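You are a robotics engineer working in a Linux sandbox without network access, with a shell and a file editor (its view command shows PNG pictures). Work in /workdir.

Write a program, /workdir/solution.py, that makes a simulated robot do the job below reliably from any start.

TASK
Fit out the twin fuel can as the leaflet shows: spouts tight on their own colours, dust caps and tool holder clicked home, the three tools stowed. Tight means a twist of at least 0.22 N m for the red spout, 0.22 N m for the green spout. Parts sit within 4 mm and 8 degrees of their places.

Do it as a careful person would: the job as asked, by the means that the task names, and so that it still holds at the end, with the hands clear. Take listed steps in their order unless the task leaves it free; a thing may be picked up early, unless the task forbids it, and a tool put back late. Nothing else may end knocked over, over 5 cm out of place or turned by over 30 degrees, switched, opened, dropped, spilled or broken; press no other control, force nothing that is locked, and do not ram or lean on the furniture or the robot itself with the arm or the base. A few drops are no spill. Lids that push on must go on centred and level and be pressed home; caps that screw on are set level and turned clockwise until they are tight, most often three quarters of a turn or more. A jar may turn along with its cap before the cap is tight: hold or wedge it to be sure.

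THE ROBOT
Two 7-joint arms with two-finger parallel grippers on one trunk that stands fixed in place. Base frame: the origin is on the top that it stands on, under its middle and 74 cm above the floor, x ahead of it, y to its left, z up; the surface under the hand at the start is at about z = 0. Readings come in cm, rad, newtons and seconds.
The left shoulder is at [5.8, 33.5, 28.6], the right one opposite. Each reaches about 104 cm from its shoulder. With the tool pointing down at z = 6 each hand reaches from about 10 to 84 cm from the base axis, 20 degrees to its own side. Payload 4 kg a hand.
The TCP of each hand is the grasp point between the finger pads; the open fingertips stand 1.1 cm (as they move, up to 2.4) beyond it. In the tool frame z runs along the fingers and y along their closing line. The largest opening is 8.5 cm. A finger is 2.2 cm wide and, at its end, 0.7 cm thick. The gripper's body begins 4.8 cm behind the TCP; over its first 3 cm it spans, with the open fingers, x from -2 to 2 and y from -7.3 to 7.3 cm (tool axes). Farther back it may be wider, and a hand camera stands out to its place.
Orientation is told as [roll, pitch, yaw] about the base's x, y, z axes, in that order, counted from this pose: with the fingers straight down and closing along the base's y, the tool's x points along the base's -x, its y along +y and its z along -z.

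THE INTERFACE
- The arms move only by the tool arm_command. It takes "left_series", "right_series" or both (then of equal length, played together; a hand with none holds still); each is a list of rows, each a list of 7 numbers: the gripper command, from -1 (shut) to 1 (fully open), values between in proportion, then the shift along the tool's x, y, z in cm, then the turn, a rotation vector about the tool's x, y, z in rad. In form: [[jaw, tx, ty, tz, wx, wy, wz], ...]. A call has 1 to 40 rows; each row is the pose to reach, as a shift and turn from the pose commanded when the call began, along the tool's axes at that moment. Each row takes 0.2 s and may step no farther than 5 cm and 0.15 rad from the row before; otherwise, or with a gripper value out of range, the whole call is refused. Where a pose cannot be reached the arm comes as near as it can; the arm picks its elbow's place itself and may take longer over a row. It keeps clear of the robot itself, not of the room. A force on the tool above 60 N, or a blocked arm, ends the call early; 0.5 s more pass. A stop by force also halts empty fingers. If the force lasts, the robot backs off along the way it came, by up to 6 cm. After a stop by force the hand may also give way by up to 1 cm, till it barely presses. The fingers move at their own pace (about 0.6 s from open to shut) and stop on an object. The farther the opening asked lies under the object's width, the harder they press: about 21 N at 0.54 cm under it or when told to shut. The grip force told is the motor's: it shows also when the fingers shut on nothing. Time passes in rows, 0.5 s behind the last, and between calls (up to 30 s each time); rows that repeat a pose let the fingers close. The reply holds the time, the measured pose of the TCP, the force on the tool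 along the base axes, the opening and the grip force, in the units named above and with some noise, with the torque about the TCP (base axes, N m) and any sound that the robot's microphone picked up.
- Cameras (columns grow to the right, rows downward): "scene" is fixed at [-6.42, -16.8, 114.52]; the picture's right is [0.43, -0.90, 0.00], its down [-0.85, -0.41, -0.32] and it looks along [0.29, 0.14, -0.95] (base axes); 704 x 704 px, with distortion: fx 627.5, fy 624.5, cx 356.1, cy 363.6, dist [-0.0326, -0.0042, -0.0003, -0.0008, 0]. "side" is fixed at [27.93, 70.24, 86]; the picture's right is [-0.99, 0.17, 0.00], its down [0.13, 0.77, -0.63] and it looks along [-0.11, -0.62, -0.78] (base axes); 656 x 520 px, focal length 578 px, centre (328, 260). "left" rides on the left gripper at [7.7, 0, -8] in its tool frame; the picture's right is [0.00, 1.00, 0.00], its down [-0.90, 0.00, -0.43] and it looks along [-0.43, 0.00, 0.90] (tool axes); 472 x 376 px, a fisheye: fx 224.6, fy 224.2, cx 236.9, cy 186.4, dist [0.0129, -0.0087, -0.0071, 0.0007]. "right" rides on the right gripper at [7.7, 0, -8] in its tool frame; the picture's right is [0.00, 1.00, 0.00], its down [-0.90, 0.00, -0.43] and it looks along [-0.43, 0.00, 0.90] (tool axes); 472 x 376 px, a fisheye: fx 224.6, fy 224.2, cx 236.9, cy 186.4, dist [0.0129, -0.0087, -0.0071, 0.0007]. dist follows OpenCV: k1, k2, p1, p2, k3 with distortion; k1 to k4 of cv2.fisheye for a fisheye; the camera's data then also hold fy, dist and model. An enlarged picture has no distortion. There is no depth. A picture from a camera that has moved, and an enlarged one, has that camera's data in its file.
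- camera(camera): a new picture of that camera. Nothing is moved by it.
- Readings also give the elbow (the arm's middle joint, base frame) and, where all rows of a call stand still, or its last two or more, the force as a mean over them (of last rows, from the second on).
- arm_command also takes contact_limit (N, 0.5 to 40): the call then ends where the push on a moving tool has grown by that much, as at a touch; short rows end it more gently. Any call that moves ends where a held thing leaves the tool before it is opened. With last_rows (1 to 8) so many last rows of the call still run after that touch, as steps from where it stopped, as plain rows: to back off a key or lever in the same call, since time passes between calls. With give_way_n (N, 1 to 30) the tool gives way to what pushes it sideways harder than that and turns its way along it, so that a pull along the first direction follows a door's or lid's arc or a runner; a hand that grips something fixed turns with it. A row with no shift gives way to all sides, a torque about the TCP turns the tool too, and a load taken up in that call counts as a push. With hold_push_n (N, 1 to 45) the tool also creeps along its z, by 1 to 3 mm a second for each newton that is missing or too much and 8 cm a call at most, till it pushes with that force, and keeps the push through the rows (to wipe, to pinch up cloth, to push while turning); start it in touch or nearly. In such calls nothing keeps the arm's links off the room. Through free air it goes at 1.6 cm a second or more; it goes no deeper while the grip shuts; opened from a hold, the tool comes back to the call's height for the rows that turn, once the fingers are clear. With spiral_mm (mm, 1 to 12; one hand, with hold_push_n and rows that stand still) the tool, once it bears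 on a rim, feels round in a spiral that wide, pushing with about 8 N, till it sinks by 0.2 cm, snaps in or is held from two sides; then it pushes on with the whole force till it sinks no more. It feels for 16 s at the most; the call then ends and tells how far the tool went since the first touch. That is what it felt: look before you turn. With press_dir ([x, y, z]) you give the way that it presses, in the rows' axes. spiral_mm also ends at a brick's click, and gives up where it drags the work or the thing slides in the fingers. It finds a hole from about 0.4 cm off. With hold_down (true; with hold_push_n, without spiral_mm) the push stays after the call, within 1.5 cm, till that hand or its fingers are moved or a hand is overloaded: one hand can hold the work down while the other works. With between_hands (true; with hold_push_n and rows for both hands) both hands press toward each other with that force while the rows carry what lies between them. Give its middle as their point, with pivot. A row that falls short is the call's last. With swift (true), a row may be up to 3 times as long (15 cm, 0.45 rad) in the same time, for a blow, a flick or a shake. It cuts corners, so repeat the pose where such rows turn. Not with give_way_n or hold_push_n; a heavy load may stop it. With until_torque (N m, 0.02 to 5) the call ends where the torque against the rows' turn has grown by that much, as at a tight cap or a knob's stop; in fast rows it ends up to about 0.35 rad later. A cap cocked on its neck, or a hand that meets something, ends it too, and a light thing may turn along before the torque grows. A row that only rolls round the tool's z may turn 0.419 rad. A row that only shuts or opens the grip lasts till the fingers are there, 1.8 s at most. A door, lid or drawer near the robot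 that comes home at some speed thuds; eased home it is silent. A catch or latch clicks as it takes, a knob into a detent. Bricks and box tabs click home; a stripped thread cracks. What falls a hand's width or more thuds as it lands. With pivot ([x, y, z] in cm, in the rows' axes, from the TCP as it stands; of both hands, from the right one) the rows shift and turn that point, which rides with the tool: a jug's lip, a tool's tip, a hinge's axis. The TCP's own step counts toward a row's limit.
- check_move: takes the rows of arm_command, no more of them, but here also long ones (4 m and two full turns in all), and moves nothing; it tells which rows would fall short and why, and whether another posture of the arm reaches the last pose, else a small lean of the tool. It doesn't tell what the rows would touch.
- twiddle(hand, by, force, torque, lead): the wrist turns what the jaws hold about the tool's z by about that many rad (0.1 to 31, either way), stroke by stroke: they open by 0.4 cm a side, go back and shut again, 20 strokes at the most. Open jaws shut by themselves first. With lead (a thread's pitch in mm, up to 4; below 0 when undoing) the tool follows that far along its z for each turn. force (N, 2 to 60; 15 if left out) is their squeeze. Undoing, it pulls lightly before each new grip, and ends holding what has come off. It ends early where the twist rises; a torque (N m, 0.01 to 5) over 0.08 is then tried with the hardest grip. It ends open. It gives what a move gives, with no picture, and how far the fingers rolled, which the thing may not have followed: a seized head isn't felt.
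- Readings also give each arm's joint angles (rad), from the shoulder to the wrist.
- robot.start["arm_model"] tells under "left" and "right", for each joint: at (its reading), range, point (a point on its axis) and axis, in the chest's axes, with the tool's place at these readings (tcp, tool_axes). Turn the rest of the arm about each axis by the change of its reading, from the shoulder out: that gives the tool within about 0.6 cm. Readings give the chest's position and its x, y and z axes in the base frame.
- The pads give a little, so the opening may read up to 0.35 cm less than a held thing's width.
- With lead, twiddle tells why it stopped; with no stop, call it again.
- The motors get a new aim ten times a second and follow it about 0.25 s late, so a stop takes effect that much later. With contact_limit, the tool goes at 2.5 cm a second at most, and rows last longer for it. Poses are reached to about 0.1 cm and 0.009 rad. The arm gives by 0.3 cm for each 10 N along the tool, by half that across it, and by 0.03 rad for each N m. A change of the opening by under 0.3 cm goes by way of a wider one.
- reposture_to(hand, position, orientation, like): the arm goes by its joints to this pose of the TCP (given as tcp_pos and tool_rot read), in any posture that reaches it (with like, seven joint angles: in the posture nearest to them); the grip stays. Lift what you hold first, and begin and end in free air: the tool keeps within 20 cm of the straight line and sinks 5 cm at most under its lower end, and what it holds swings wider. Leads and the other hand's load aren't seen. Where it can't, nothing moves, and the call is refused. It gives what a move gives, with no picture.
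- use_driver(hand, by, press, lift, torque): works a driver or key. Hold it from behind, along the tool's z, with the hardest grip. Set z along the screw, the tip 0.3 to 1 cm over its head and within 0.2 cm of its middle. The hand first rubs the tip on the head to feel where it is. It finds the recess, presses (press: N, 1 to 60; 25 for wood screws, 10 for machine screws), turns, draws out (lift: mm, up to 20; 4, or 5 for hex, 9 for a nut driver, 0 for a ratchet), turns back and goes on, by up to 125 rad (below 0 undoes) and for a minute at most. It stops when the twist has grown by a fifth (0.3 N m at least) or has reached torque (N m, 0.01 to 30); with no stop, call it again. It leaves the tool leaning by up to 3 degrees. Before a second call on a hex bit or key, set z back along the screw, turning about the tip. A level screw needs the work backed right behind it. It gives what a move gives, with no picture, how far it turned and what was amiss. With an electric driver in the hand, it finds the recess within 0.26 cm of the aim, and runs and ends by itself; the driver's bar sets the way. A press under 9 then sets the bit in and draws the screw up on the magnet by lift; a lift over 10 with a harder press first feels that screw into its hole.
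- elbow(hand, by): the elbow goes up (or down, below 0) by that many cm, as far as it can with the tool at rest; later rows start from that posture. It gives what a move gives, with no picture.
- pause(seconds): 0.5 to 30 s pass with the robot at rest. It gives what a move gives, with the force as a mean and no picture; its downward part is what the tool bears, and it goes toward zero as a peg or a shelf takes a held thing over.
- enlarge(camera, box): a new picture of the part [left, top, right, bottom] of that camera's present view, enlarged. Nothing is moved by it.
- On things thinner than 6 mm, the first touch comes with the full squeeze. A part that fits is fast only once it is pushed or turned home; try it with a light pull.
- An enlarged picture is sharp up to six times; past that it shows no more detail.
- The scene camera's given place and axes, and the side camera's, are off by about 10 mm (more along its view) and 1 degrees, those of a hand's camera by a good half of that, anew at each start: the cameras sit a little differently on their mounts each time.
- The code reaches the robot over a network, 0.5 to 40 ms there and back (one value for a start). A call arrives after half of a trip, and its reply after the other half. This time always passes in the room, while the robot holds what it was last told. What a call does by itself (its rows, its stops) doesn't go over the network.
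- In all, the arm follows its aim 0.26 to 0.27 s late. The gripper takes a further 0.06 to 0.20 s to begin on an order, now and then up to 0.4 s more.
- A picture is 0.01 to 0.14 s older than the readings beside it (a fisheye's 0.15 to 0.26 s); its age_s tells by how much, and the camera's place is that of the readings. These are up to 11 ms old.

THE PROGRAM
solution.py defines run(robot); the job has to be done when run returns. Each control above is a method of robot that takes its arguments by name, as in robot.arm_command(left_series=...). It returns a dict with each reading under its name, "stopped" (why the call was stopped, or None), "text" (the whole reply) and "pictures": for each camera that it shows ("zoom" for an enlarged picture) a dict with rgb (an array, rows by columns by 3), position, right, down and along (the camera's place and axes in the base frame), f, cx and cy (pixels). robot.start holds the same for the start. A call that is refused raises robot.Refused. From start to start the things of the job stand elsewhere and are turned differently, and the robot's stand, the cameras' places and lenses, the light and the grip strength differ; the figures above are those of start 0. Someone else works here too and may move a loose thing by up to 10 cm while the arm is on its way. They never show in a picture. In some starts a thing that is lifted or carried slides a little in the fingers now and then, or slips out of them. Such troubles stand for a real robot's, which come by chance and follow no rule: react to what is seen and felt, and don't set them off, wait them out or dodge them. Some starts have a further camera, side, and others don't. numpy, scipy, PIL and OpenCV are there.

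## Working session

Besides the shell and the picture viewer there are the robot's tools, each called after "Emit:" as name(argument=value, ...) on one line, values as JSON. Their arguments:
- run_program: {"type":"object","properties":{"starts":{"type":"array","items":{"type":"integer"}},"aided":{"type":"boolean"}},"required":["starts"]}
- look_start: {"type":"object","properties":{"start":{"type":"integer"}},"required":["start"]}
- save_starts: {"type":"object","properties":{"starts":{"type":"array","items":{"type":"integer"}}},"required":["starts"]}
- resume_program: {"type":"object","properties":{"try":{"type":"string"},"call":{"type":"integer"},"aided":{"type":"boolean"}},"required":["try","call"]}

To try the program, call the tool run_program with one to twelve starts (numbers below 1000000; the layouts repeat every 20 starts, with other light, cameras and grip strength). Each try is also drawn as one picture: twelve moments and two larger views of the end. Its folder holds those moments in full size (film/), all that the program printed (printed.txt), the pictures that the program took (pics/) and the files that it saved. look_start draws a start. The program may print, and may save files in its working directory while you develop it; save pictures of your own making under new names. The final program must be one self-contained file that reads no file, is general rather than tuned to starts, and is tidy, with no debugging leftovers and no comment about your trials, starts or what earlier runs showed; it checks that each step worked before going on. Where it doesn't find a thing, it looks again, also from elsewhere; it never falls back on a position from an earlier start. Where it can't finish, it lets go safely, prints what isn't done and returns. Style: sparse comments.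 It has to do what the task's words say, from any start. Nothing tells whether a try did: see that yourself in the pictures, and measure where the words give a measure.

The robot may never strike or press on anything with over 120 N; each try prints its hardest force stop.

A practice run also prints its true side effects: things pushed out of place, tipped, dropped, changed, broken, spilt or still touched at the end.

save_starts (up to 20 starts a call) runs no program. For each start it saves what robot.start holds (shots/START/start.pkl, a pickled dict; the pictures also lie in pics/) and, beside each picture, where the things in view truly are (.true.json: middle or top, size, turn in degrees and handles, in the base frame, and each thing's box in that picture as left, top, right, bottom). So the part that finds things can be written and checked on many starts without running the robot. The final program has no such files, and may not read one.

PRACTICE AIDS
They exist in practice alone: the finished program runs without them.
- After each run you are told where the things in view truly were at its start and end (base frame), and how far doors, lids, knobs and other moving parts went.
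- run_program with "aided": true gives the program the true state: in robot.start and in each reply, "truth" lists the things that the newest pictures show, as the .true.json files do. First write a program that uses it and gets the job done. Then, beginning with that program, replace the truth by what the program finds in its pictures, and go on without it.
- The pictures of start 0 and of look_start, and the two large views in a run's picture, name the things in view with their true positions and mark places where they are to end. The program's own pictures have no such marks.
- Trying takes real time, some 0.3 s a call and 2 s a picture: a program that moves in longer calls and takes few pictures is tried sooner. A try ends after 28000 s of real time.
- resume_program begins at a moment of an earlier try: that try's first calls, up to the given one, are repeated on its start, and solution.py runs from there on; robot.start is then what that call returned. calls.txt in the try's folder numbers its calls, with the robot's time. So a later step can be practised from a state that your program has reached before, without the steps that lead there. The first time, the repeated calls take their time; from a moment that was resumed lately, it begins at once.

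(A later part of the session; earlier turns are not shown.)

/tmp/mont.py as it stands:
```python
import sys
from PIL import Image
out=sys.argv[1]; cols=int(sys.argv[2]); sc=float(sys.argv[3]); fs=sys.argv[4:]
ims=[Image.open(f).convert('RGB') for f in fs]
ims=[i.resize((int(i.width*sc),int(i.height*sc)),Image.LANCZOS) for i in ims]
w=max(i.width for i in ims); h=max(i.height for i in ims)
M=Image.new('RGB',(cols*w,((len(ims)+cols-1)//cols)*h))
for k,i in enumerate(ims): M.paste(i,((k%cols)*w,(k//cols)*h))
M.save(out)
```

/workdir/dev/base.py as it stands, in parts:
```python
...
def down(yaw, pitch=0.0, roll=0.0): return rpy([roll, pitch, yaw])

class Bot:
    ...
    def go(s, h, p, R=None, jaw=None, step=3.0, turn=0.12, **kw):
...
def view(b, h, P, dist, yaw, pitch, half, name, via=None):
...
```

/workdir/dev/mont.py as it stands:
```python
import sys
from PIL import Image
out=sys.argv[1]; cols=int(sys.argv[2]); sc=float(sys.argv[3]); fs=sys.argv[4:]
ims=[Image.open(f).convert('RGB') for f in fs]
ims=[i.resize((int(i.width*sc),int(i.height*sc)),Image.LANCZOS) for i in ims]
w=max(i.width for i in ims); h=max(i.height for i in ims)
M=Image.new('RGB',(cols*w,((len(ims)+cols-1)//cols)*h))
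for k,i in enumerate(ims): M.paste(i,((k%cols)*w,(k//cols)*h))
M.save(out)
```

Emit:
resume_program(try="004_start7", call=69)

```text
start 7: the program ran to its end; ended at 106 s after 4 calls; force stops 0; side effects: none; picture: runs/006_start7/film.png
truly, at the start (base frame, cm): twin fuel can middle [50.9, 4.4, 10.8], turned -90.0 degrees; sealing ring middle [19.7, 36.8, 1.5], turned -85.0 degrees; neck strainer middle [36.0, 40.1, 2.2], turned -166.0 degrees; sealing ring middle [20.4, 28.4, 1.5], turned -85.0 degrees; neck strainer middle [50.2, 26.9, 1.8], turned -19.0 degrees; pocket wedge middle [24.7, -31.1, 2.0], turned -90.0 degrees; timber crayon middle [24.4, -24.7, 2.0], turned -90.0 degrees; black plug spanner middle [27.5, -17.4, 1.5], turned -90.0 degrees; red spout middle [49.1, 35.7, 5.0], turned 24.0 degrees; red dust cap middle [33.7, 0.9, 1.1], turned -88.0 degrees; green spout middle [24.6, 0.2, 5.0], turned 146.0 degrees; green dust cap middle [13.2, 14.6, 1.1], turned 110.0 degrees; tool holder middle [41.6, -25.9, 5.3], turned -90.0 degrees; blue fittings tray middle [28.9, 33.3, 0.6], turned -85.0 degrees; beige tool tray middle [31.6, -24.5, 0.8], turned -90.0 degrees; fuel can leaflet middle [57.4, -32.1, 13.3], turned -90.0 degrees
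truly, at the end (base frame, cm): twin fuel can middle [50.9, 4.4, 10.8], turned -90.0 degrees; sealing ring middle [19.7, 36.8, 1.5], turned -85.0 degrees; neck strainer middle [36.0, 40.1, 2.2], turned -166.0 degrees; sealing ring middle [20.4, 28.4, 1.5], turned -85.0 degrees; neck strainer middle [50.2, 26.9, 1.8], turned -19.0 degrees; pocket wedge middle [24.7, -31.1, 2.0], turned -90.0 degrees; timber crayon middle [24.4, -24.7, 2.0], turned -90.0 degrees; black plug spanner middle [27.5, -17.4, 1.5], turned -90.0 degrees; red spout middle [49.1, 35.7, 5.0], turned 24.0 degrees; red dust cap middle [33.7, 0.9, 1.1], turned -88.0 degrees; green spout middle [24.6, 0.2, 5.0], turned 146.0 degrees; green dust cap middle [13.2, 14.6, 1.1], turned 110.0 degrees; tool holder middle [41.6, -25.9, 5.3], turned -90.0 degrees; fuel can leaflet middle [57.4, -32.1, 13.3], turned -90.0 degrees; beige tool tray middle [31.6, -24.5, 0.8], turned -90.0 degrees; blue fittings tray middle [28.9, 33.3, 0.6], turned -85.0 degrees
(['clock: 100.5', "left joints allow a turn about the tool's z of: [0.0, 0.0]", 'stops so far: 1'], [45.61, 2.53, 39.83], [-0.017, 0.277, 0.001], [0.384, 0.721, -0.56, 0.621, 0.155, 2.049, 2.34], [31.6, 23.34, 60.39])
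[45.82525055  2.5        25.85613834]
(['clock: 101.2', 'left hand out of reach, approached as far as the arm can: row 1 (row 1: joint 6 at its end (1 is at the shoulder); short by 2.8 cm and 0.035 rad)', "left joints allow a turn about the tool's z of: [0.698, -5.585]", 'stops so far: 1'], [45.61, 2.54, 39.85], [-0.017, 0.276, 0.003], [0.384, 0.721, -0.562, 0.623, 0.157, 2.049, 2.339], [31.6, 23.34, 60.39])
(['clock: 102.8', 'stops so far: 1'], [45.61, 2.54, 39.84], [-0.017, 0.276, 0.003], [0.384, 0.721, -0.562, 0.623, 0.157, 2.049, 2.339], [31.6, 23.34, 60.39])
(['clock: 104.3', "left joints allow a turn about the tool's z of: [1.222, -6.109]", 'stops so far: 1'], [45.88, 2.63, 25.8], [-0.002, 0.301, -0.004], [0.298, 0.756, -0.569, 1.049, 0.169, 1.644, 2.361], [33.59, 25.16, 59.48])
(['clock: 105.9', 'stops so far: 1'], [45.87, 2.61, 25.83], [-0.002, 0.299, -0.002], [0.298, 0.754, -0.569, 1.051, 0.169, 1.642, 2.361], [33.59, 25.16, 59.48])
```

```bash
cd /workdir; cat > /tmp/k.py <<'E'
import pickle, numpy as np
from scipy.spatial.transform import Rotation as Rot
np.set_printoptions(precision=3,suppress=True,linewidth=150)
def frames(m,q):
    R=np.eye(3); t=np.zeros(3); P=[];A=[]
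    for p,a,d in zip(np.array(m['point']),np.array(m['axis']),np.array(q)-m['at']):
        a=a/np.linalg.norm(a)
        P.append(R@p+t);A.append(R@a)
        Ri=Rot.from_rotvec(a*d).as_matrix()
        t=R@(p-Ri@p)+t; R=R@Ri
    return np.array(P),np.array(A),R@m['tcp']+t,R@np.array(m['tool_axes']).T
for s in (7,0,5):
  d=pickle.load(open(f'shots/{s}/start.pkl','rb'))
  for h in ('left','right'):
    m=d['arm_model'][h]
    P,A,p,R=frames(m,np.zeros(7))
    if s==7: print(h);print(np.hstack([P,A]))
    print(p,R.ravel())
d=pickle.load(open(f'shots/7/start.pkl','rb'));m=d['arm_model']['left']
for q in ([0.384, 0.721, -0.562, 0.623, 0.157, 2.049, 2.339],[0.298, 0.754, -0.569, 1.051, 0.169, 1.642, 2.361]):
    P,A,p,R=frames(m,q); print(p+d['chest position'],P[3]+d['chest position'])
E
python3 /tmp/k.py
```

```text
left
[[  6.     33.    -12.83    0.      0.     -1.   ]
 [  6.001  33.54   -0.     -0.      1.      0.   ]
 [  5.997  34.179  21.043  -0.      0.      1.   ]
 [  6.003  33.542  42.077  -0.      1.      0.   ]
 [  6.002  32.907  62.917  -0.      0.      1.   ]
 [  5.994  32.888  73.511  -0.      1.     -0.   ]
 [  5.992  32.863  90.261  -0.     -0.      1.   ]]
[  5.988  32.853 104.461] [-1.  0. -0. -0. -1. -0. -0. -0.  1.]
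right
[[  6.    -33.    -12.83    0.      0.      1.   ]
 [  5.996 -33.534   0.     -0.      1.      0.   ]
 [  5.997 -34.171  21.041   0.      0.     -1.   ]
 [  5.993 -33.533  42.083   0.      1.     -0.   ]
 [  5.999 -32.901  62.933  -0.     -0.     -1.   ]
 [  5.996 -32.882  73.522  -0.      1.      0.   ]
 [  6.004 -32.866  90.272  -0.      0.     -1.   ]]
[  6.012 -32.866 104.472] [-1.  0.  0. -0. -1. -0.  0. -0.  1.]
[  5.985  32.86  104.461] [-1. -0.  0.  0. -1. -0.  0. -0.  1.]
[  5.977 -32.864 104.466] [-1.  0. -0. -0. -1. -0. -0. -0.  1.]
[  6.005  32.86  104.47 ] [-1. -0. -0.  0. -1. -0. -0. -0.  1.]
[  5.99  -32.875 104.46 ] [-1. -0. -0.  0. -1.  0. -0.  0.  1.]
[45.586  2.553 39.806] [31.747 23.27  60.4  ]
[45.865  2.577 25.796] [33.474 25.218 59.477]
```

```bash
cd /workdir; cat > dev/meas.py <<'E'
import pickle, numpy as np, cv2
from scipy.spatial.transform import Rotation as Rot
from scipy.optimize import least_squares
from scipy.ndimage import gaussian_filter1d
np.set_printoptions(precision=3, suppress=True, linewidth=170)
def cam(p, d):
    A = np.stack([p['right'], p['down'], p['along']], 1); u,_,vt=np.linalg.svd(A); A=u@vt
    return p['position'] + A @ d[:3], A @ Rot.from_rotvec(d[3:]).as_matrix()
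def proj(p, d, P):
    c, A = cam(p, d); X = (P - c) @ A
    return X[..., :2] / X[..., 2:] * p['f'] + [p['cx'], p['cy']]
def ray(p, d, uv):
    c, A = cam(p, d); v = A @ np.array([(uv[0]-p['cx'])/p['f'], (uv[1]-p['cy'])/p['f'], 1]); return c, v/np.linalg.norm(v)
def pose(x,y,z,yaw):
    T=np.eye(4); T[:3,:3]=Rot.from_euler('z',yaw).as_matrix(); T[:3,3]=x,y,z; return T
def circle(r,z,c=(0,0),n=60):
    a=np.arange(n)*2*np.pi/n
    return np.stack([c[0]+r*np.cos(a),c[1]+r*np.sin(a),z+0*a],1), np.stack([-np.sin(a),np.cos(a),0*a],1)
def line(a,b,n=12):
    a,b=np.array(a,float),np.array(b,float); t=(np.arange(n)[:,None]+.5)/n
    return a+(b-a)*t, np.tile((b-a)/np.linalg.norm(b-a),(n,1))
def flank(r0,z0,r1,z1,eye,c=(0,0),n=10):
    e=eye[:2]-c; rho=np.hypot(*e); k=np.clip((r0+(r1-r0)/(z1-z0)*(eye[2]-z0))/rho,-1,1)
    out=[]
    for s in (1,-1):
        f=np.arctan2(e[1],e[0])+s*np.arccos(k); u=np.array([np.cos(f),np.sin(f)])
        out.append(line([*(c+r0*u),z0],[*(c+r1*u),z1],n))
    P,T=np.vstack([o[0] for o in out]),np.vstack([o[1] for o in out])
    return P,T
def visible(P,eye,solid):
    d=eye-P; d/=np.linalg.norm(d,axis=1)[:,None]
    t=np.concatenate([np.arange(0.12,2,0.06),np.arange(2,14,0.15)])
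    return ~solid(P[:,None]+d[:,None]*t[None,:,None]).any(1)
def search(img,uv,nrm,rng,minmag=0.012):
    s=np.arange(-rng-3,rng+3.01,0.5); tn=np.stack([-nrm[:,1],nrm[:,0]],1); prof=0
    for k in (-1.5,0,1.5):
        G=(uv+k*tn)[:,None]+nrm[:,None]*s[None,:,None]
        prof=prof+cv2.remap(img,G[...,0].astype('f4'),G[...,1].astype('f4'),cv2.INTER_LINEAR,borderMode=cv2.BORDER_REPLICATE)/3
    g=np.linalg.norm(gaussian_filter1d(prof,1.6,axis=1,order=1),axis=2)*2
    pk=(g[:,1:-1]>g[:,:-2])&(g[:,1:-1]>=g[:,2:])&(abs(s[1:-1])<=rng)
    sc=np.where(pk,np.sqrt(g[:,1:-1])*np.exp(-0.5*(s[1:-1]/(0.7*rng))**2),0); i=sc.argmax(1)+1; j=np.arange(len(uv))
    a,b,c=g[j,i-1],g[j,i],g[j,i+1]
    off=s[i]+0.25*(a-c)/(a-2*b+c-1e-9)
    h,w=img.shape[:2]
    return off,(b>minmag)&(sc.max(1)>0)&(uv[:,0]>3)&(uv[:,1]>3)&(uv[:,0]<w-4)&(uv[:,1]<h-4)
def load(f):
    p=pickle.load(open(f,'rb'))
    if isinstance(p,tuple): p=p[0]
    p['img']=np.sqrt(p['rgb'].astype('f4')/255); return p
def solve(X,sig,obs,ranges,hand=lambda p:'L',out='/tmp/v.png',cols=4,sc=1.0):
    """obs: list of (pic, posefn(X), edgesfn(X,eye), solidfn(X))"""
    keys=[k for k in X if sig.get(k,0)>0]; X0=dict(X)
    def D(X,p): return np.array([X[hand(p)+str(i)] for i in range(6)])
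    def pts(X,o,eye=None):
        p,pf,ef,sf=o; T=pf(X)
        if eye is None: eye=(cam(p,D(X,p))[0]-T[:3,3])@T[:3,:3]
        E=ef(X,eye); P=np.vstack([e[0] for e in E]); Tn=np.vstack([e[1] for e in E])
        return P,Tn,T,eye
    for rng in ranges:
        M=[]
        for o in obs:
            p=o[0]; P,Tn,T,eye=pts(X,o); v=visible(P,eye,o[3](X))
            uv=proj(p,D(X,p),P@T[:3,:3].T+T[:3,3]); u2=proj(p,D(X,p),(P+.01*Tn)@T[:3,:3].T+T[:3,3])-uv
            n=np.stack([-u2[:,1],u2[:,0]],1)/np.linalg.norm(u2,axis=1)[:,None]
            off,ok=search(p['img'],uv,n,rng); ok&=v
            M.append((ok,(uv+off[:,None]*n)[ok],n[ok],eye,uv[v]))
        def res(x):
            Y={**X,**dict(zip(keys,x))}; R=[]
            for o,(ok,q,n,eye,_) in zip(obs,M):
                P,Tn,T,_=pts(Y,o,eye); uv=proj(o[0],D(Y,o[0]),P[ok]@T[:3,:3].T+T[:3,3])
                r=((uv-q)*n).sum(1); c=max(rng/4,0.7); R.append(np.sign(r)*c*np.sqrt(np.log1p((r/c)**2))/2)
            R.append([(Y[k]-X0[k])/sig[k] for k in keys]); return np.concatenate(R)
        r=least_squares(res,[X[k] for k in keys],x_scale=[sig[k] for k in keys],max_nfev=8); X={**X,**dict(zip(keys,r.x))}
    ims=[]
    for o in obs:
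        p=o[0]; P,Tn,T,eye=pts(X,o); v=visible(P,eye,o[3](X)); uv=proj(p,D(X,p),P@T[:3,:3].T+T[:3,3])[v]
        im=cv2.resize(p['rgb'],None,fx=sc,fy=sc,interpolation=cv2.INTER_CUBIC)
        for u in uv: cv2.circle(im,tuple(int(round(((x+.5)*sc-.5)*16)) for x in u),16,(255,255,0),-1,cv2.LINE_AA,4)
        ims.append(im[::-1,::-1,::-1])
    while len(ims)%cols: ims.append(0*ims[0])
    cv2.imwrite(out,np.vstack([np.hstack(ims[i:i+cols]) for i in range(0,len(ims),cols)]))
    print('rms',np.sqrt(np.mean(r.fun**2))*2)
    return X
def lathe_solid(zs,rs,rin=0,c=(0,0)):
    def f(P):
        r=np.hypot(P[...,0]-c[0],P[...,1]-c[1]); return (r<np.interp(P[...,2],zs,rs,left=0,right=0)-0.01)&(r>rin+0.01)
    return f
E
cat > /tmp/f1.py <<'E'
import sys; sys.path.insert(0,'/workdir/dev')
from meas import *
import glob
d='/workdir/runs/004_start7/'
L={f.split('/')[-1][:-4]:load(f) for f in glob.glob(d+'*.pkl')}
X={};sig={}
def par(s,**k):
    for a,b in k.items(): X[a]=b; sig[a]=s
par(.5,L0=0,L1=0,L2=0);par(.01,L3=0,L4=0,L5=0)
par(.03,rx=20.4,ry=28.4,sx=50.2,sy=26.9,px=49.1,py=35.7,cx=33.7,cy=.9)
par(.1,ri=2.08,si=1.33,sf=2.9,cr=1.05,cz=2.0)
par(.01,ro=2.6,so=1.9)
ring=(lambda X:pose(X['rx'],X['ry'],1.2,0),lambda X,e:[circle(X['ro'],.58),circle(X['ri'],.58),circle(X['ro'],.02),circle(X['ri'],.02)],lambda X:lathe_solid([0,.58],[X['ro']]*2,X['ri']))
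st=(lambda X:pose(X['sx'],X['sy'],0,0),lambda X,e:[circle(X['so'],3.56),circle(X['si'],3.6),circle(X['so'],X['sf'])],lambda X:lathe_solid([0,X['sf']-.01,X['sf'],3.56],[1.3,1.3,X['so'],X['so']],0.1))
cap=(lambda X:pose(X['cx'],X['cy'],0,0),lambda X,e:[circle(1.25,X['cz']),circle(X['cr'],2.2),circle(1.25,0),flank(1.25,0,1.25,2,e)],lambda X:lathe_solid([0,2,2.2],[1.25,1.25,1.05]))
obs=[(L[k],*ring) for k in ('e_ring_top','f_ring_side','f_ring_side2')]+[(L[k],*st) for k in('c_strainer','d_strainer_top')]+[(L['g_cap'],*cap)]
X=solve(X,sig,obs,[40,40,30,20,10,6,3,3],cols=3)
print({k:round(float(v),4) for k,v in X.items()})
E
python3 /tmp/f1.py
```

```text
rms 0.6143651724945405
{'L0': -0.2704, 'L1': -0.1116, 'L2': 1.323, 'L3': 0.0043, 'L4': 0.0011, 'L5': -0.0048, 'rx': 20.4265, 'ry': 28.4323, 'sx': 50.198, 'sy': 26.8802, 'px': 49.1, 'py': 35.7, 'cx': 33.773, 'cy': 0.849, 'ri': 2.0809, 'si': 1.3371, 'sf': 2.8509, 'cr': 1.0526, 'cz': 2.0005, 'ro': 2.5948, 'so': 1.8987}
```

View /tmp/v.png

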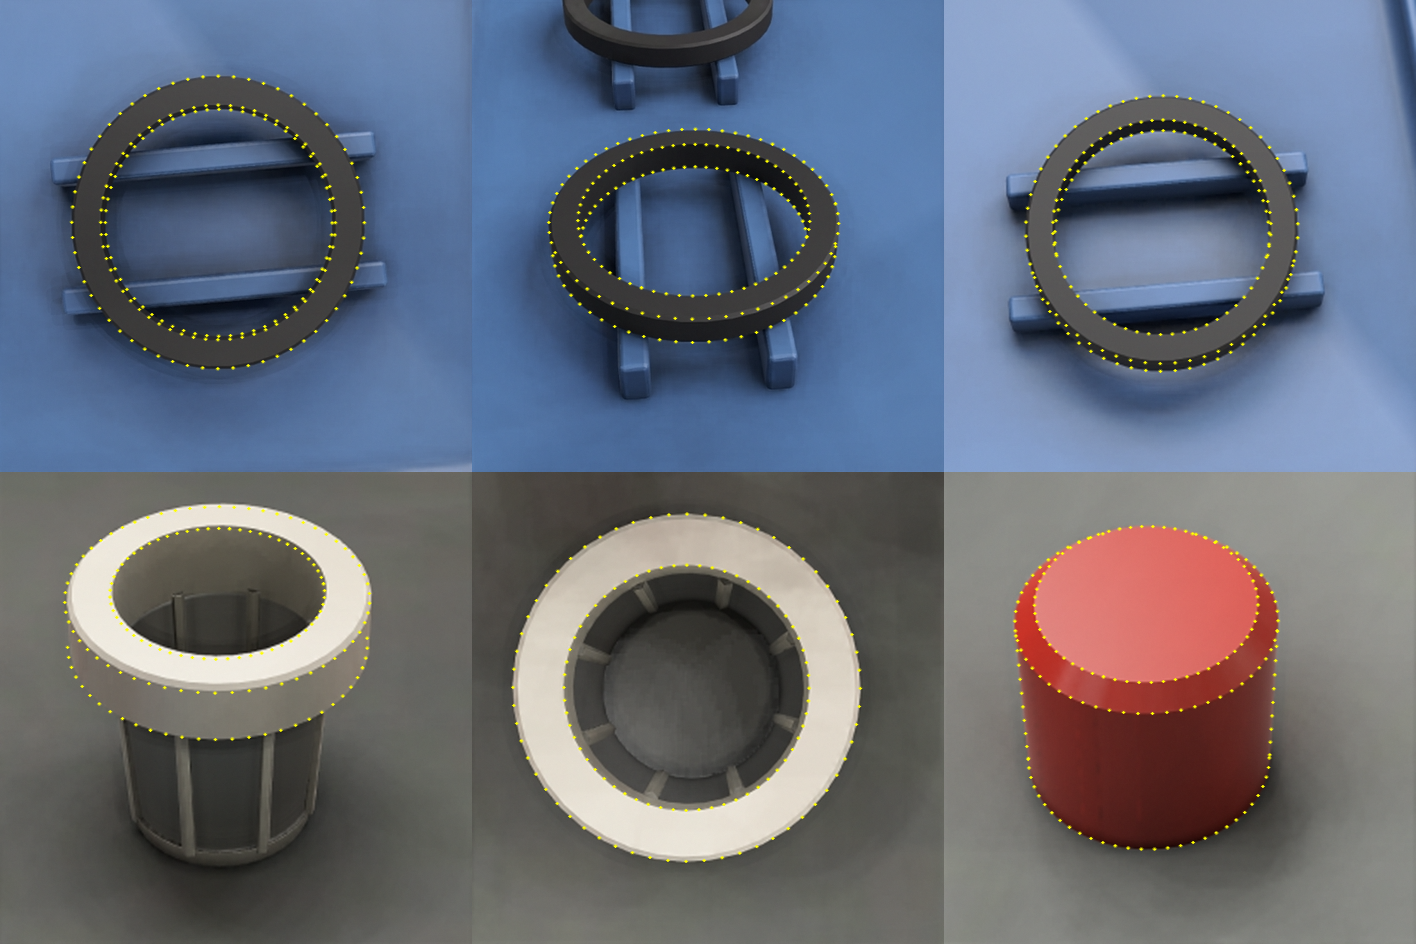

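```bash
cd /workdir; cat > /tmp/f2.py <<'E'
import sys; sys.path.insert(0,'/workdir/dev')
from meas import *
import glob
d='/workdir/runs/004_start7/'
L={f.split('/')[-1][0]:load(f) for f in glob.glob(d+'*.pkl')}
dl=np.array([-0.2704,-0.1116,1.323,0.0043,0.0011,-0.0048])
def R(k,u,v):
    if k in 'abcd': i='abcd'.index(k); u-=472*i
    elif k in 'hijk': u-=472*'hijk'.index(k); v-=944
    else:
        i='lmnopqrst'.index(k); u=(u-566*(i%3))/1.2; v=(v-566*(i//3))/1.2
    return ray(L[k],dl,(471-u,471-v))
def tri(*a):
    A=0;b=0
    for k,u,v in a:
        c,r=R(k,u,v); M=np.eye(3)-np.outer(r,r); A=A+M; b=b+M@c
    p=np.linalg.solve(A,b); return p,[round(float(np.linalg.norm(np.cross(p-R(*x)[0],R(*x)[1]))),2) for x in a]
def on(k,u,v,ax,val):
    c,r=R(k,u,v); return c+r*(val-c[ax])/r[ax]
print('neck',tri(('h',223,1105),('i',714,1112),('m',690,315)))
print('rail tl',tri(('j',1058,1034),('l',213,194),('k',1486,1163)))
print('rail tr',tri(('j',1134,1034),('l',241,180),('k',1591,1166)))
print('rail sl',tri(('j',1041,1068),('l',182,255)))
print('rail bl',tri(('j',1056,1244),('l',196,427)))
print('ledge fl',tri(('j',1032,1260),('l',199,469),('k',1462,1221)))
print('ledge fr',tri(('j',1179,1260),('l',301,339),('k',1644,1222)))
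print('plate tl',tri(('j',977,1024),('l',71,305)))
print('plate tr',tri(('j',1278,1023),('l',304,57),('k',1783,1118)))
print('plate bl',tri(('j',1007,1262),('l',122,490)))
for n,u,v in (('tipw',190,65),('tipw',263,65),('top',226,57),('colw',175,114),('colw',278,114),('tube',186,200),('tube',268,200),('tubeb',186,238),('basew',135,285),('basew',321,285),('bot',140,380),('bot',316,380)):
    print(n,on('a',u,v,0,49.1))
for n,u,v in (('w',603,1115),('w',825,1115),('w',596,1143),('w',832,1143),('w',597,1200),('w',831,1200),('w',604,1250),('w',826,1250),('fl',553,1258),('fl',875,1258),('fl',554,1298),('in',622,1113),('in',806,1113),('in',614,1110),('in',814,1110)):
    print(n,on('i',u,v,0,51.6))
for n,u,v in (('gneck',988,172),): print(n,on('m',u,v,2,18.0),on('m',u,v,2,19.0))
E
python3 /tmp/f2.py
```

```text
neck (array([51.924, 13.59 , 19.14 ]), [0.09, 0.05, 0.14])
rail tl (array([43.791,  5.188, 15.704]), [0.46, 0.58, 0.31])
rail tr (array([44.008,  3.457, 15.172]), [0.02, 0.07, 0.07])
rail sl (array([44.031,  5.688, 14.497]), [0.36, 0.36])
rail bl (array([43.985,  5.947,  8.545]), [0.06, 0.06])
ledge fl (array([43.3  ,  6.664,  8.394]), [0.03, 0.08, 0.07])
ledge fr (array([43.285,  2.285,  8.409]), [0.03, 0.0, 0.03])
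plate tl (array([44.964,  7.756, 15.135]), [0.02, 0.02])
plate tr (array([44.999, -0.417, 15.114]), [0.04, 0.03, 0.0])
plate bl (array([45.035,  7.784,  7.097]), [0.07, 0.07])
tipw [49.1   36.473  9.896]
tipw [49.1   34.782  9.903]
top [49.1   35.639 10.124]
colw [49.1   36.858  8.472]
colw [49.1   34.4    8.483]
tube [49.1   36.653  5.756]
tube [49.1   34.585  5.766]
tubeb [49.1   36.68   4.456]
basew [49.1   38.077  2.746]
basew [49.1   33.113  2.77 ]
bot [49.1   38.11  -1.059]
bot [49.1   33.082 -1.033]
w [51.6   15.465 19.182]
w [51.6   11.811 19.213]
w [51.6   15.59  18.698]
w [51.6   11.678 18.731]
w [51.6   15.595 17.692]
w [51.6   11.656 17.726]
w [51.6   15.495 16.784]
w [51.6   11.706 16.818]
fl [51.6   16.372 16.628]
fl [51.6   10.864 16.678]
fl [51.6   16.379 15.879]
in [51.6   15.151 19.219]
in [51.6   12.125 19.245]
in [51.6   15.282 19.269]
in [51.6   11.995 19.297]
gneck [52.22  -5.175 18.   ] [51.922 -4.742 19.   ]
```

```bash
cd /workdir; cat > /tmp/f3.py <<'E'
import sys; sys.path.insert(0,'/workdir/dev')
from meas import *
import glob
d='/workdir/runs/004_start7/'
L={f.split('/')[-1][0]:load(f) for f in glob.glob(d+'*.pkl')}
X={};sig={}
def par(s,**k):
    for a,b in k.items(): X[a]=b; sig[a]=s
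par(.02,L0=-.27,L1=-.11,L2=1.323);par(.001,L3=.0043,L4=.0011,L5=-.0048)
par(.1,x=51.9,y=4.4,nx=9.2,px=49.1,py=35.65);par(.01,yaw=-np.pi/2)
par(.1,zr=19.2,zg=19.2,ni=1.5,nj=1.65,no=1.82,fr=2.75,fz=16.7,fb=16.0)
par(.1,ry=-7.9,rw=1.5,rt=1.0,rz=15.2,rs=14.2,rb=8.4,rk=-7.5,ly=-8.6,lw=2.2,lz=7.8,ply=-6.93,pl=-3.35,pr=4.85,pz=15.1,pb=7.1)
par(.1,to=.85,tj=.7,ti=.55,tz=9.8,co=1.24,cz=8.5,cb=8.3,tu=1.03,tb=5.2,bz=3.2,bo=2.48)
def box(P,lo,hi): return ((P>np.array(lo)+.01)&(P<np.array(hi)-.01)).all(-1)
def cane(X,e):
    E=[]
    for s,z in((-1,X['zr']),(1,X['zg'])):
        c=np.array([s*X['nx'],0]); dz=z-X['zr']
        E+=[circle(X['ni'],z-.15,c),circle(X['nj'],z,c),circle(X['no'],z,c),circle(X['fr'],X['fz']+dz,c),circle(X['fr'],X['fb']+dz,c)]
    y=X['ry']
    for s in(-1,1):
        E+=[line([s*X['rw'],y,X['rb']],[s*X['rw'],y,X['rs']]),line([s*X['rw'],y,X['rs']],[s*X['rt'],y,X['rz']],5),line([s*X['rw'],X['rk'],X['rb']],[s*X['rw'],X['rk'],X['rs']]),line([s*X['lw'],X['ly'],X['rb']],[s*X['lw'],X['ply'],X['rb']],5)]
    E+=[line([-X['rt'],k,X['rz']],[X['rt'],k,X['rz']]) for k in(y,X['rk'])]
    E+=[line([-X['lw'],X['ly'],k],[X['lw'],X['ly'],k]) for k in(X['rb'],X['lz'])]
    q=[[X['pl'],X['ply'],X['pb']],[X['pl'],X['ply'],X['pz']],[X['pr'],X['ply'],X['pz']],[X['pr'],X['ply'],X['pb']]]
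    E+=[line(q[i-1],q[i]) for i in range(4)]
    return E
def cans(X):
    def f(P):
        m=box(P,[-13.3,-6.7,0],[13.3,6.7,15.5])|box(P,[-X['rw'],X['ry'],X['rb']],[X['rw'],X['rk'],X['rs']])|box(P,[-X['lw'],X['ly'],X['lz']],[X['lw'],-6,X['rb']])
        for s in(-1,1): m|=lathe_solid([15,16.6,16.65,19.1],[2.7,2.7,1.9,1.9],1.5,(s*9.2,0))(P)
        return m
    return f
can=(lambda X:pose(X['x'],X['y'],0,X['yaw']),cane,cans)
sp=(lambda X:pose(X['px'],X['py'],0,0),lambda X,e:[circle(X['ti'],10),circle(X['tj'],10),circle(X['to'],X['tz']),circle(X['co'],X['cz']),circle(X['co'],X['cb']),circle(X['tu'],X['tb']),circle(X['bo'],X['bz']),circle(X['bo'],0),flank(X['tu'],5.2,X['tu'],8.2,e),flank(X['to'],8.5,X['to'],9.8,e),flank(X['bo'],0,X['bo'],X['bz'],e),flank(X['bo'],X['bz'],X['tu'],X['tb'],e)],
  lambda X:lathe_solid([0,X['bz'],X['tb'],X['cb']-.01,X['cb'],X['cz'],X['cz']+.01,X['tz'],10],[X['bo'],X['bo'],X['tu'],X['tu'],X['co'],X['co'],X['to'],X['to'],X['tj']]))
obs=[(L[k],*can) for k in 'hijklm']+[(L[k],*sp) for k in 'ab']
X=solve(X,sig,obs,[8,8,6,5,4,3,3],cols=3,sc=1.4)
print({k:round(float(v),3) for k,v in X.items()})
E
python3 /tmp/f3.py
```

```text
rms 0.6702015677153816
{'L0': -0.286, 'L1': -0.113, 'L2': 1.342, 'L3': 0.004, 'L4': 0.001, 'L5': -0.002, 'x': 51.89, 'y': 4.458, 'nx': 9.183, 'px': 49.184, 'py': 35.681, 'yaw': -1.572, 'zr': 19.24, 'zg': 19.236, 'ni': 1.544, 'nj': 1.606, 'no': 1.855, 'fr': 2.762, 'fz': 16.718, 'fb': 16.023, 'ry': -7.929, 'rw': 1.51, 'rt': 1.03, 'rz': 15.196, 'rs': 14.206, 'rb': 8.537, 'rk': -7.604, 'ly': -8.583, 'lw': 2.147, 'lz': 7.729, 'ply': -6.932, 'pl': -3.436, 'pr': 4.965, 'pz': 15.125, 'pb': 7.085, 'to': 0.848, 'tj': 0.701, 'ti': 0.547, 'tz': 9.846, 'co': 1.249, 'cz': 8.454, 'cb': 8.164, 'tu': 1.064, 'tb': 4.917, 'bz': 3.128, 'bo': 2.407}
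```

View /tmp/v.png

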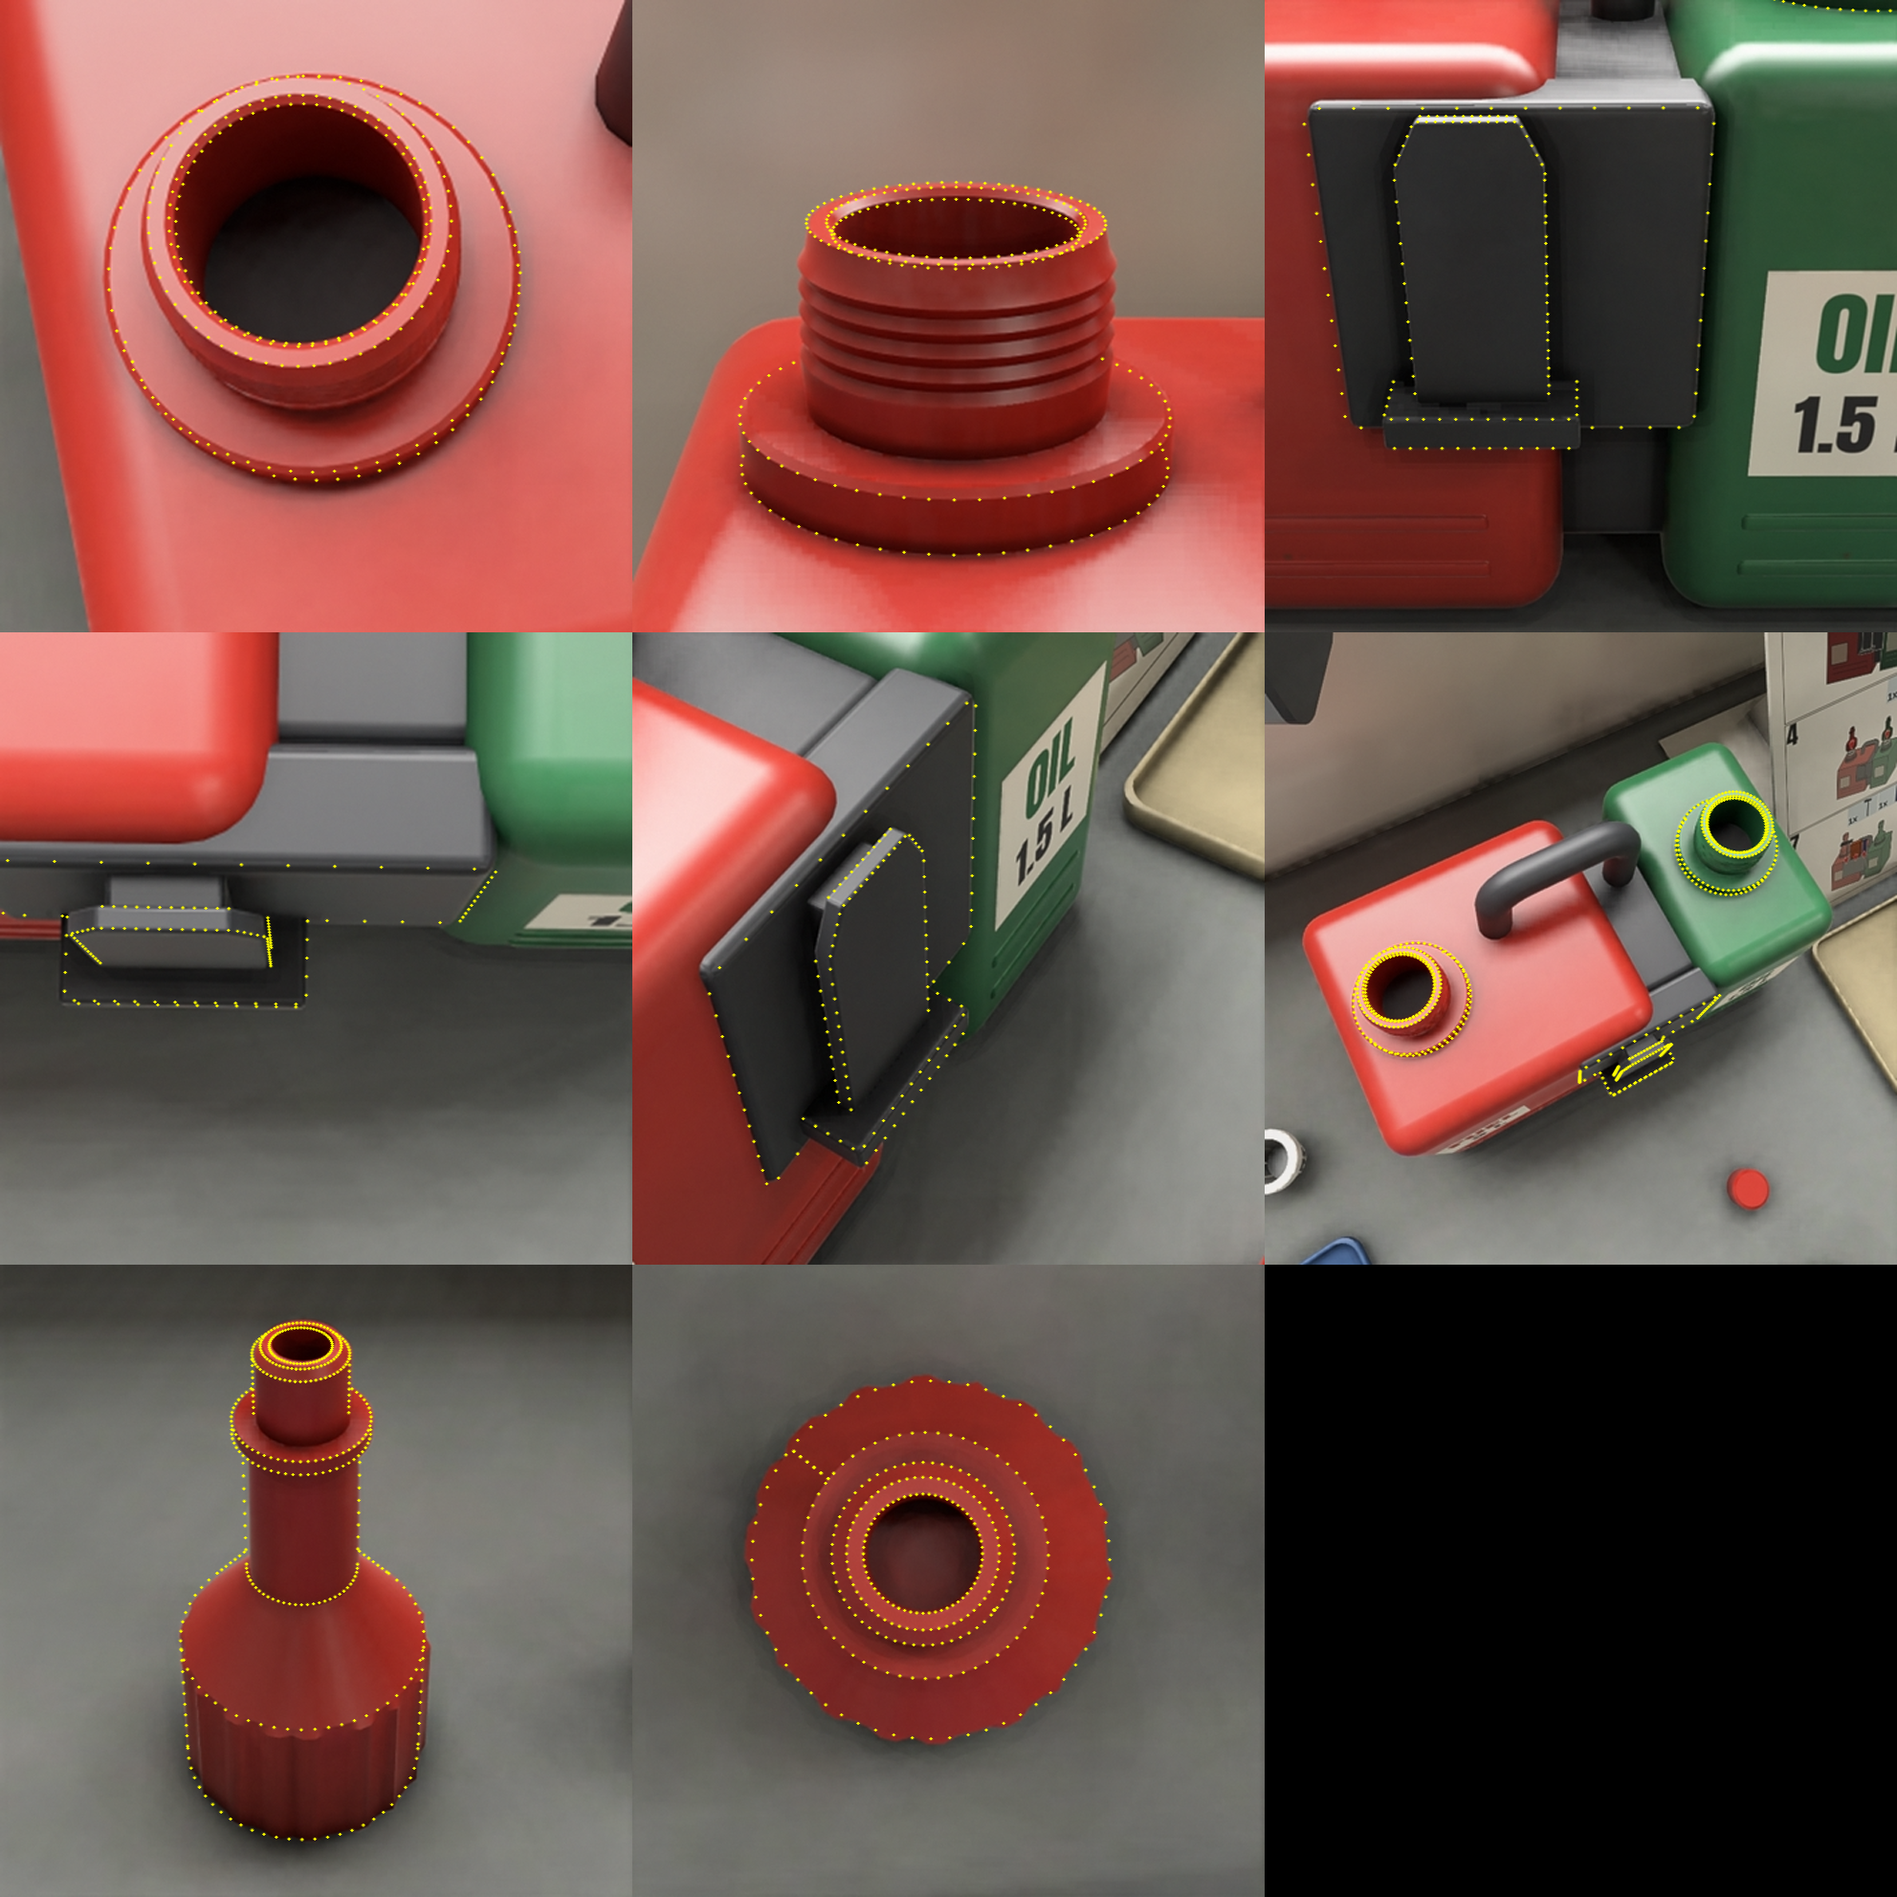

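```bash
cd /workdir; cat dev/base.py > solution.py; cat >> solution.py <<'E'
def run(robot):
    import pickle
    b = Bot(robot)
    def shot(h, name, box):
        b.last = robot.pause(seconds=0.6)
        z = robot.enlarge(camera=h, box=box)['pictures']['zoom']
        cv2.imwrite(name + '.png', z['rgb'][::-1, ::-1, ::-1]); pickle.dump(z, open(name + '.pkl', 'wb'))
    b.go('left', [35, 35, 38])
    H = [45.0, -26.0, 5.3]
    for t in robot.start['truth']:
        if t['name'] == 'tool holder': H = t['centre']; print(t)
    H = np.array(H)
    view(b, 'right', H + [0, 0, 4.9], 20, 0, 0.3, 7, 'a', 34)
    view(b, 'right', H + [-1.5, 0, 0], 22, 0.25, -0.5, 6, 'b', 30)
    view(b, 'right', H + [-1.5, 0, 3], 20, -0.6, -0.2, 4, 'c', 30)
    view(b, 'right', H + [-1.5, 0, 3], 20, 1.0, -0.2, 4, 'd', 30)
    view(b, 'right', H + [-1.8, -0.4, 3], 18, 0.25, 0.4, 3, 'e', 30)
    b.go('right', [35, -30, 36], down(0))
    b.go('left', [45, 30, 36], down(0, -0.5)); shot('left', 'f', [140, 40, 340, 240])
    b.go('left', [45, 30, 18], down(0, -0.9)); shot('left', 'g', [140, 60, 340, 260])
    b.go('left', [35, 30, 36], down(0))
    b.go('left', [32, 28, 30], down(-1.57, -0.3));
    b.go('left', [25, 22, 30], down(-2.2, -0.6)); shot('left', 'h', [100, 20, 372, 292])
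    print(b.last['text'])
E
```

```text
(no output)
```

Emit:
run_program(starts=[17], aided=true)

```text
start 17: the program ran to its end; ended at 54 s after 43 calls; force stops 0; side effects: none; picture: runs/007_start17/film.png
truly, at the start (base frame, cm): twin fuel can middle [36.8, 12.2, 10.8], turned -87.0 degrees; sealing ring middle [27.7, 41.7, 1.5], turned -90.0 degrees; neck strainer middle [18.0, 35.8, 1.8], turned -165.0 degrees; sealing ring middle [27.7, 33.3, 1.5], turned -90.0 degrees; neck strainer middle [54.5, 38.8, 1.8], turned -2.0 degrees; pocket wedge middle [29.4, -27.4, 2.0], turned -90.0 degrees; timber crayon middle [29.1, -20.9, 2.0], turned -90.0 degrees; black plug spanner middle [32.3, -13.7, 1.5], turned -90.0 degrees; red spout middle [40.9, 44.3, 5.4], turned -1.0 degrees; red dust cap middle [23.9, 19.6, 1.1], turned -92.0 degrees; green spout middle [53.9, 6.9, 5.0], turned -75.0 degrees; green dust cap middle [37.4, 35.8, 1.5], turned 61.0 degrees; tool holder middle [45.0, -26.4, 5.3], turned 104.0 degrees; blue fittings tray middle [36.6, 37.5, 0.6], turned -90.0 degrees; beige tool tray middle [36.3, -20.8, 0.8], turned -90.0 degrees; fuel can leaflet middle [63.1, -28.0, 13.3], turned -90.0 degrees
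truly, at the end (base frame, cm): twin fuel can middle [36.8, 12.2, 10.8], turned -87.0 degrees; sealing ring middle [27.7, 41.7, 1.5], turned -90.0 degrees; neck strainer middle [18.0, 35.8, 1.8], turned -165.0 degrees; sealing ring middle [27.7, 33.3, 1.5], turned -90.0 degrees; neck strainer middle [54.5, 38.8, 1.8], turned -2.0 degrees; pocket wedge middle [29.4, -27.4, 2.0], turned -90.0 degrees; timber crayon middle [29.1, -20.9, 2.0], turned -90.0 degrees; black plug spanner middle [32.3, -13.7, 1.5], turned -90.0 degrees; red spout middle [40.9, 44.3, 5.4], turned -1.0 degrees; red dust cap middle [23.9, 19.6, 1.1], turned -92.0 degrees; green spout middle [53.9, 6.9, 5.0], turned -75.0 degrees; green dust cap middle [37.4, 35.8, 1.5], turned 61.0 degrees; tool holder middle [45.0, -26.4, 5.3], turned 104.0 degrees; blue fittings tray middle [36.6, 37.5, 0.6], turned -90.0 degrees; beige tool tray middle [36.3, -20.8, 0.8], turned -90.0 degrees; fuel can leaflet middle [63.1, -28.0, 13.3], turned -90.0 degrees
{'name': 'tool holder', 'centre': [45.0, -26.4, 5.3], 'size': [12.0, 4.1, 9.8], 'yaw': 104.0, 'tilt': 0, 'foot_top_z': [0.4, 10.2]}
a [-0.13  0.02  0.11]
b [-0.01 -0.    3.29]
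c [ 0.09 -0.04  0.05]
d [-0.47  2.5  11.93]
e [-4.66 -0.31 13.83]
clock: 53.6
left_tcp_pos: [24.95, 21.99, 30.04]
left_tool_rot: [-0.003, -0.6, -2.199]
left_contact_force: [0.1, 0.1, -0.3]
left_mean force: [0.08, -0.11, -0.01]
left_torque: [-0.02, 0.0, 0.04]
left_finger_gap: 8.55
left_grasp_force: 0.1
left_joint angles: [-0.798, 0.084, -0.737, 2.005, 2.745, -1.485, 2.372]
left_elbow: [7.73, 35.54, 70.78]
right_tcp_pos: [34.95, -30.0, 36.08]
right_tool_rot: [-0.005, -0.002, 0.0]
right_contact_force: [0.4, 0.2, -0.2]
right_mean force: [0.02, -0.21, 0.15]
right_torque: [0.01, -0.02, 0.01]
right_finger_gap: 8.54
right_grasp_force: 0.0
right_joint angles: [-1.998, 0.054, -2.103, 1.714, 0.054, 1.454, 3.03]
right_elbow: [3.93, -33.99, 70.47]
chest position: [-0.02, -0.0, 28.56]
chest axes: [[1.0, 0.0, 0.0], [0.0, 1.0, 0.0], [0.0, 0.0, 1.0]]
```

```bash
cd /workdir; d=$(ls -d runs/* | tail -1); python3 dev/mont.py /tmp/v.png 4 1 $d/[a-k].png
```

```text
(no output)
```

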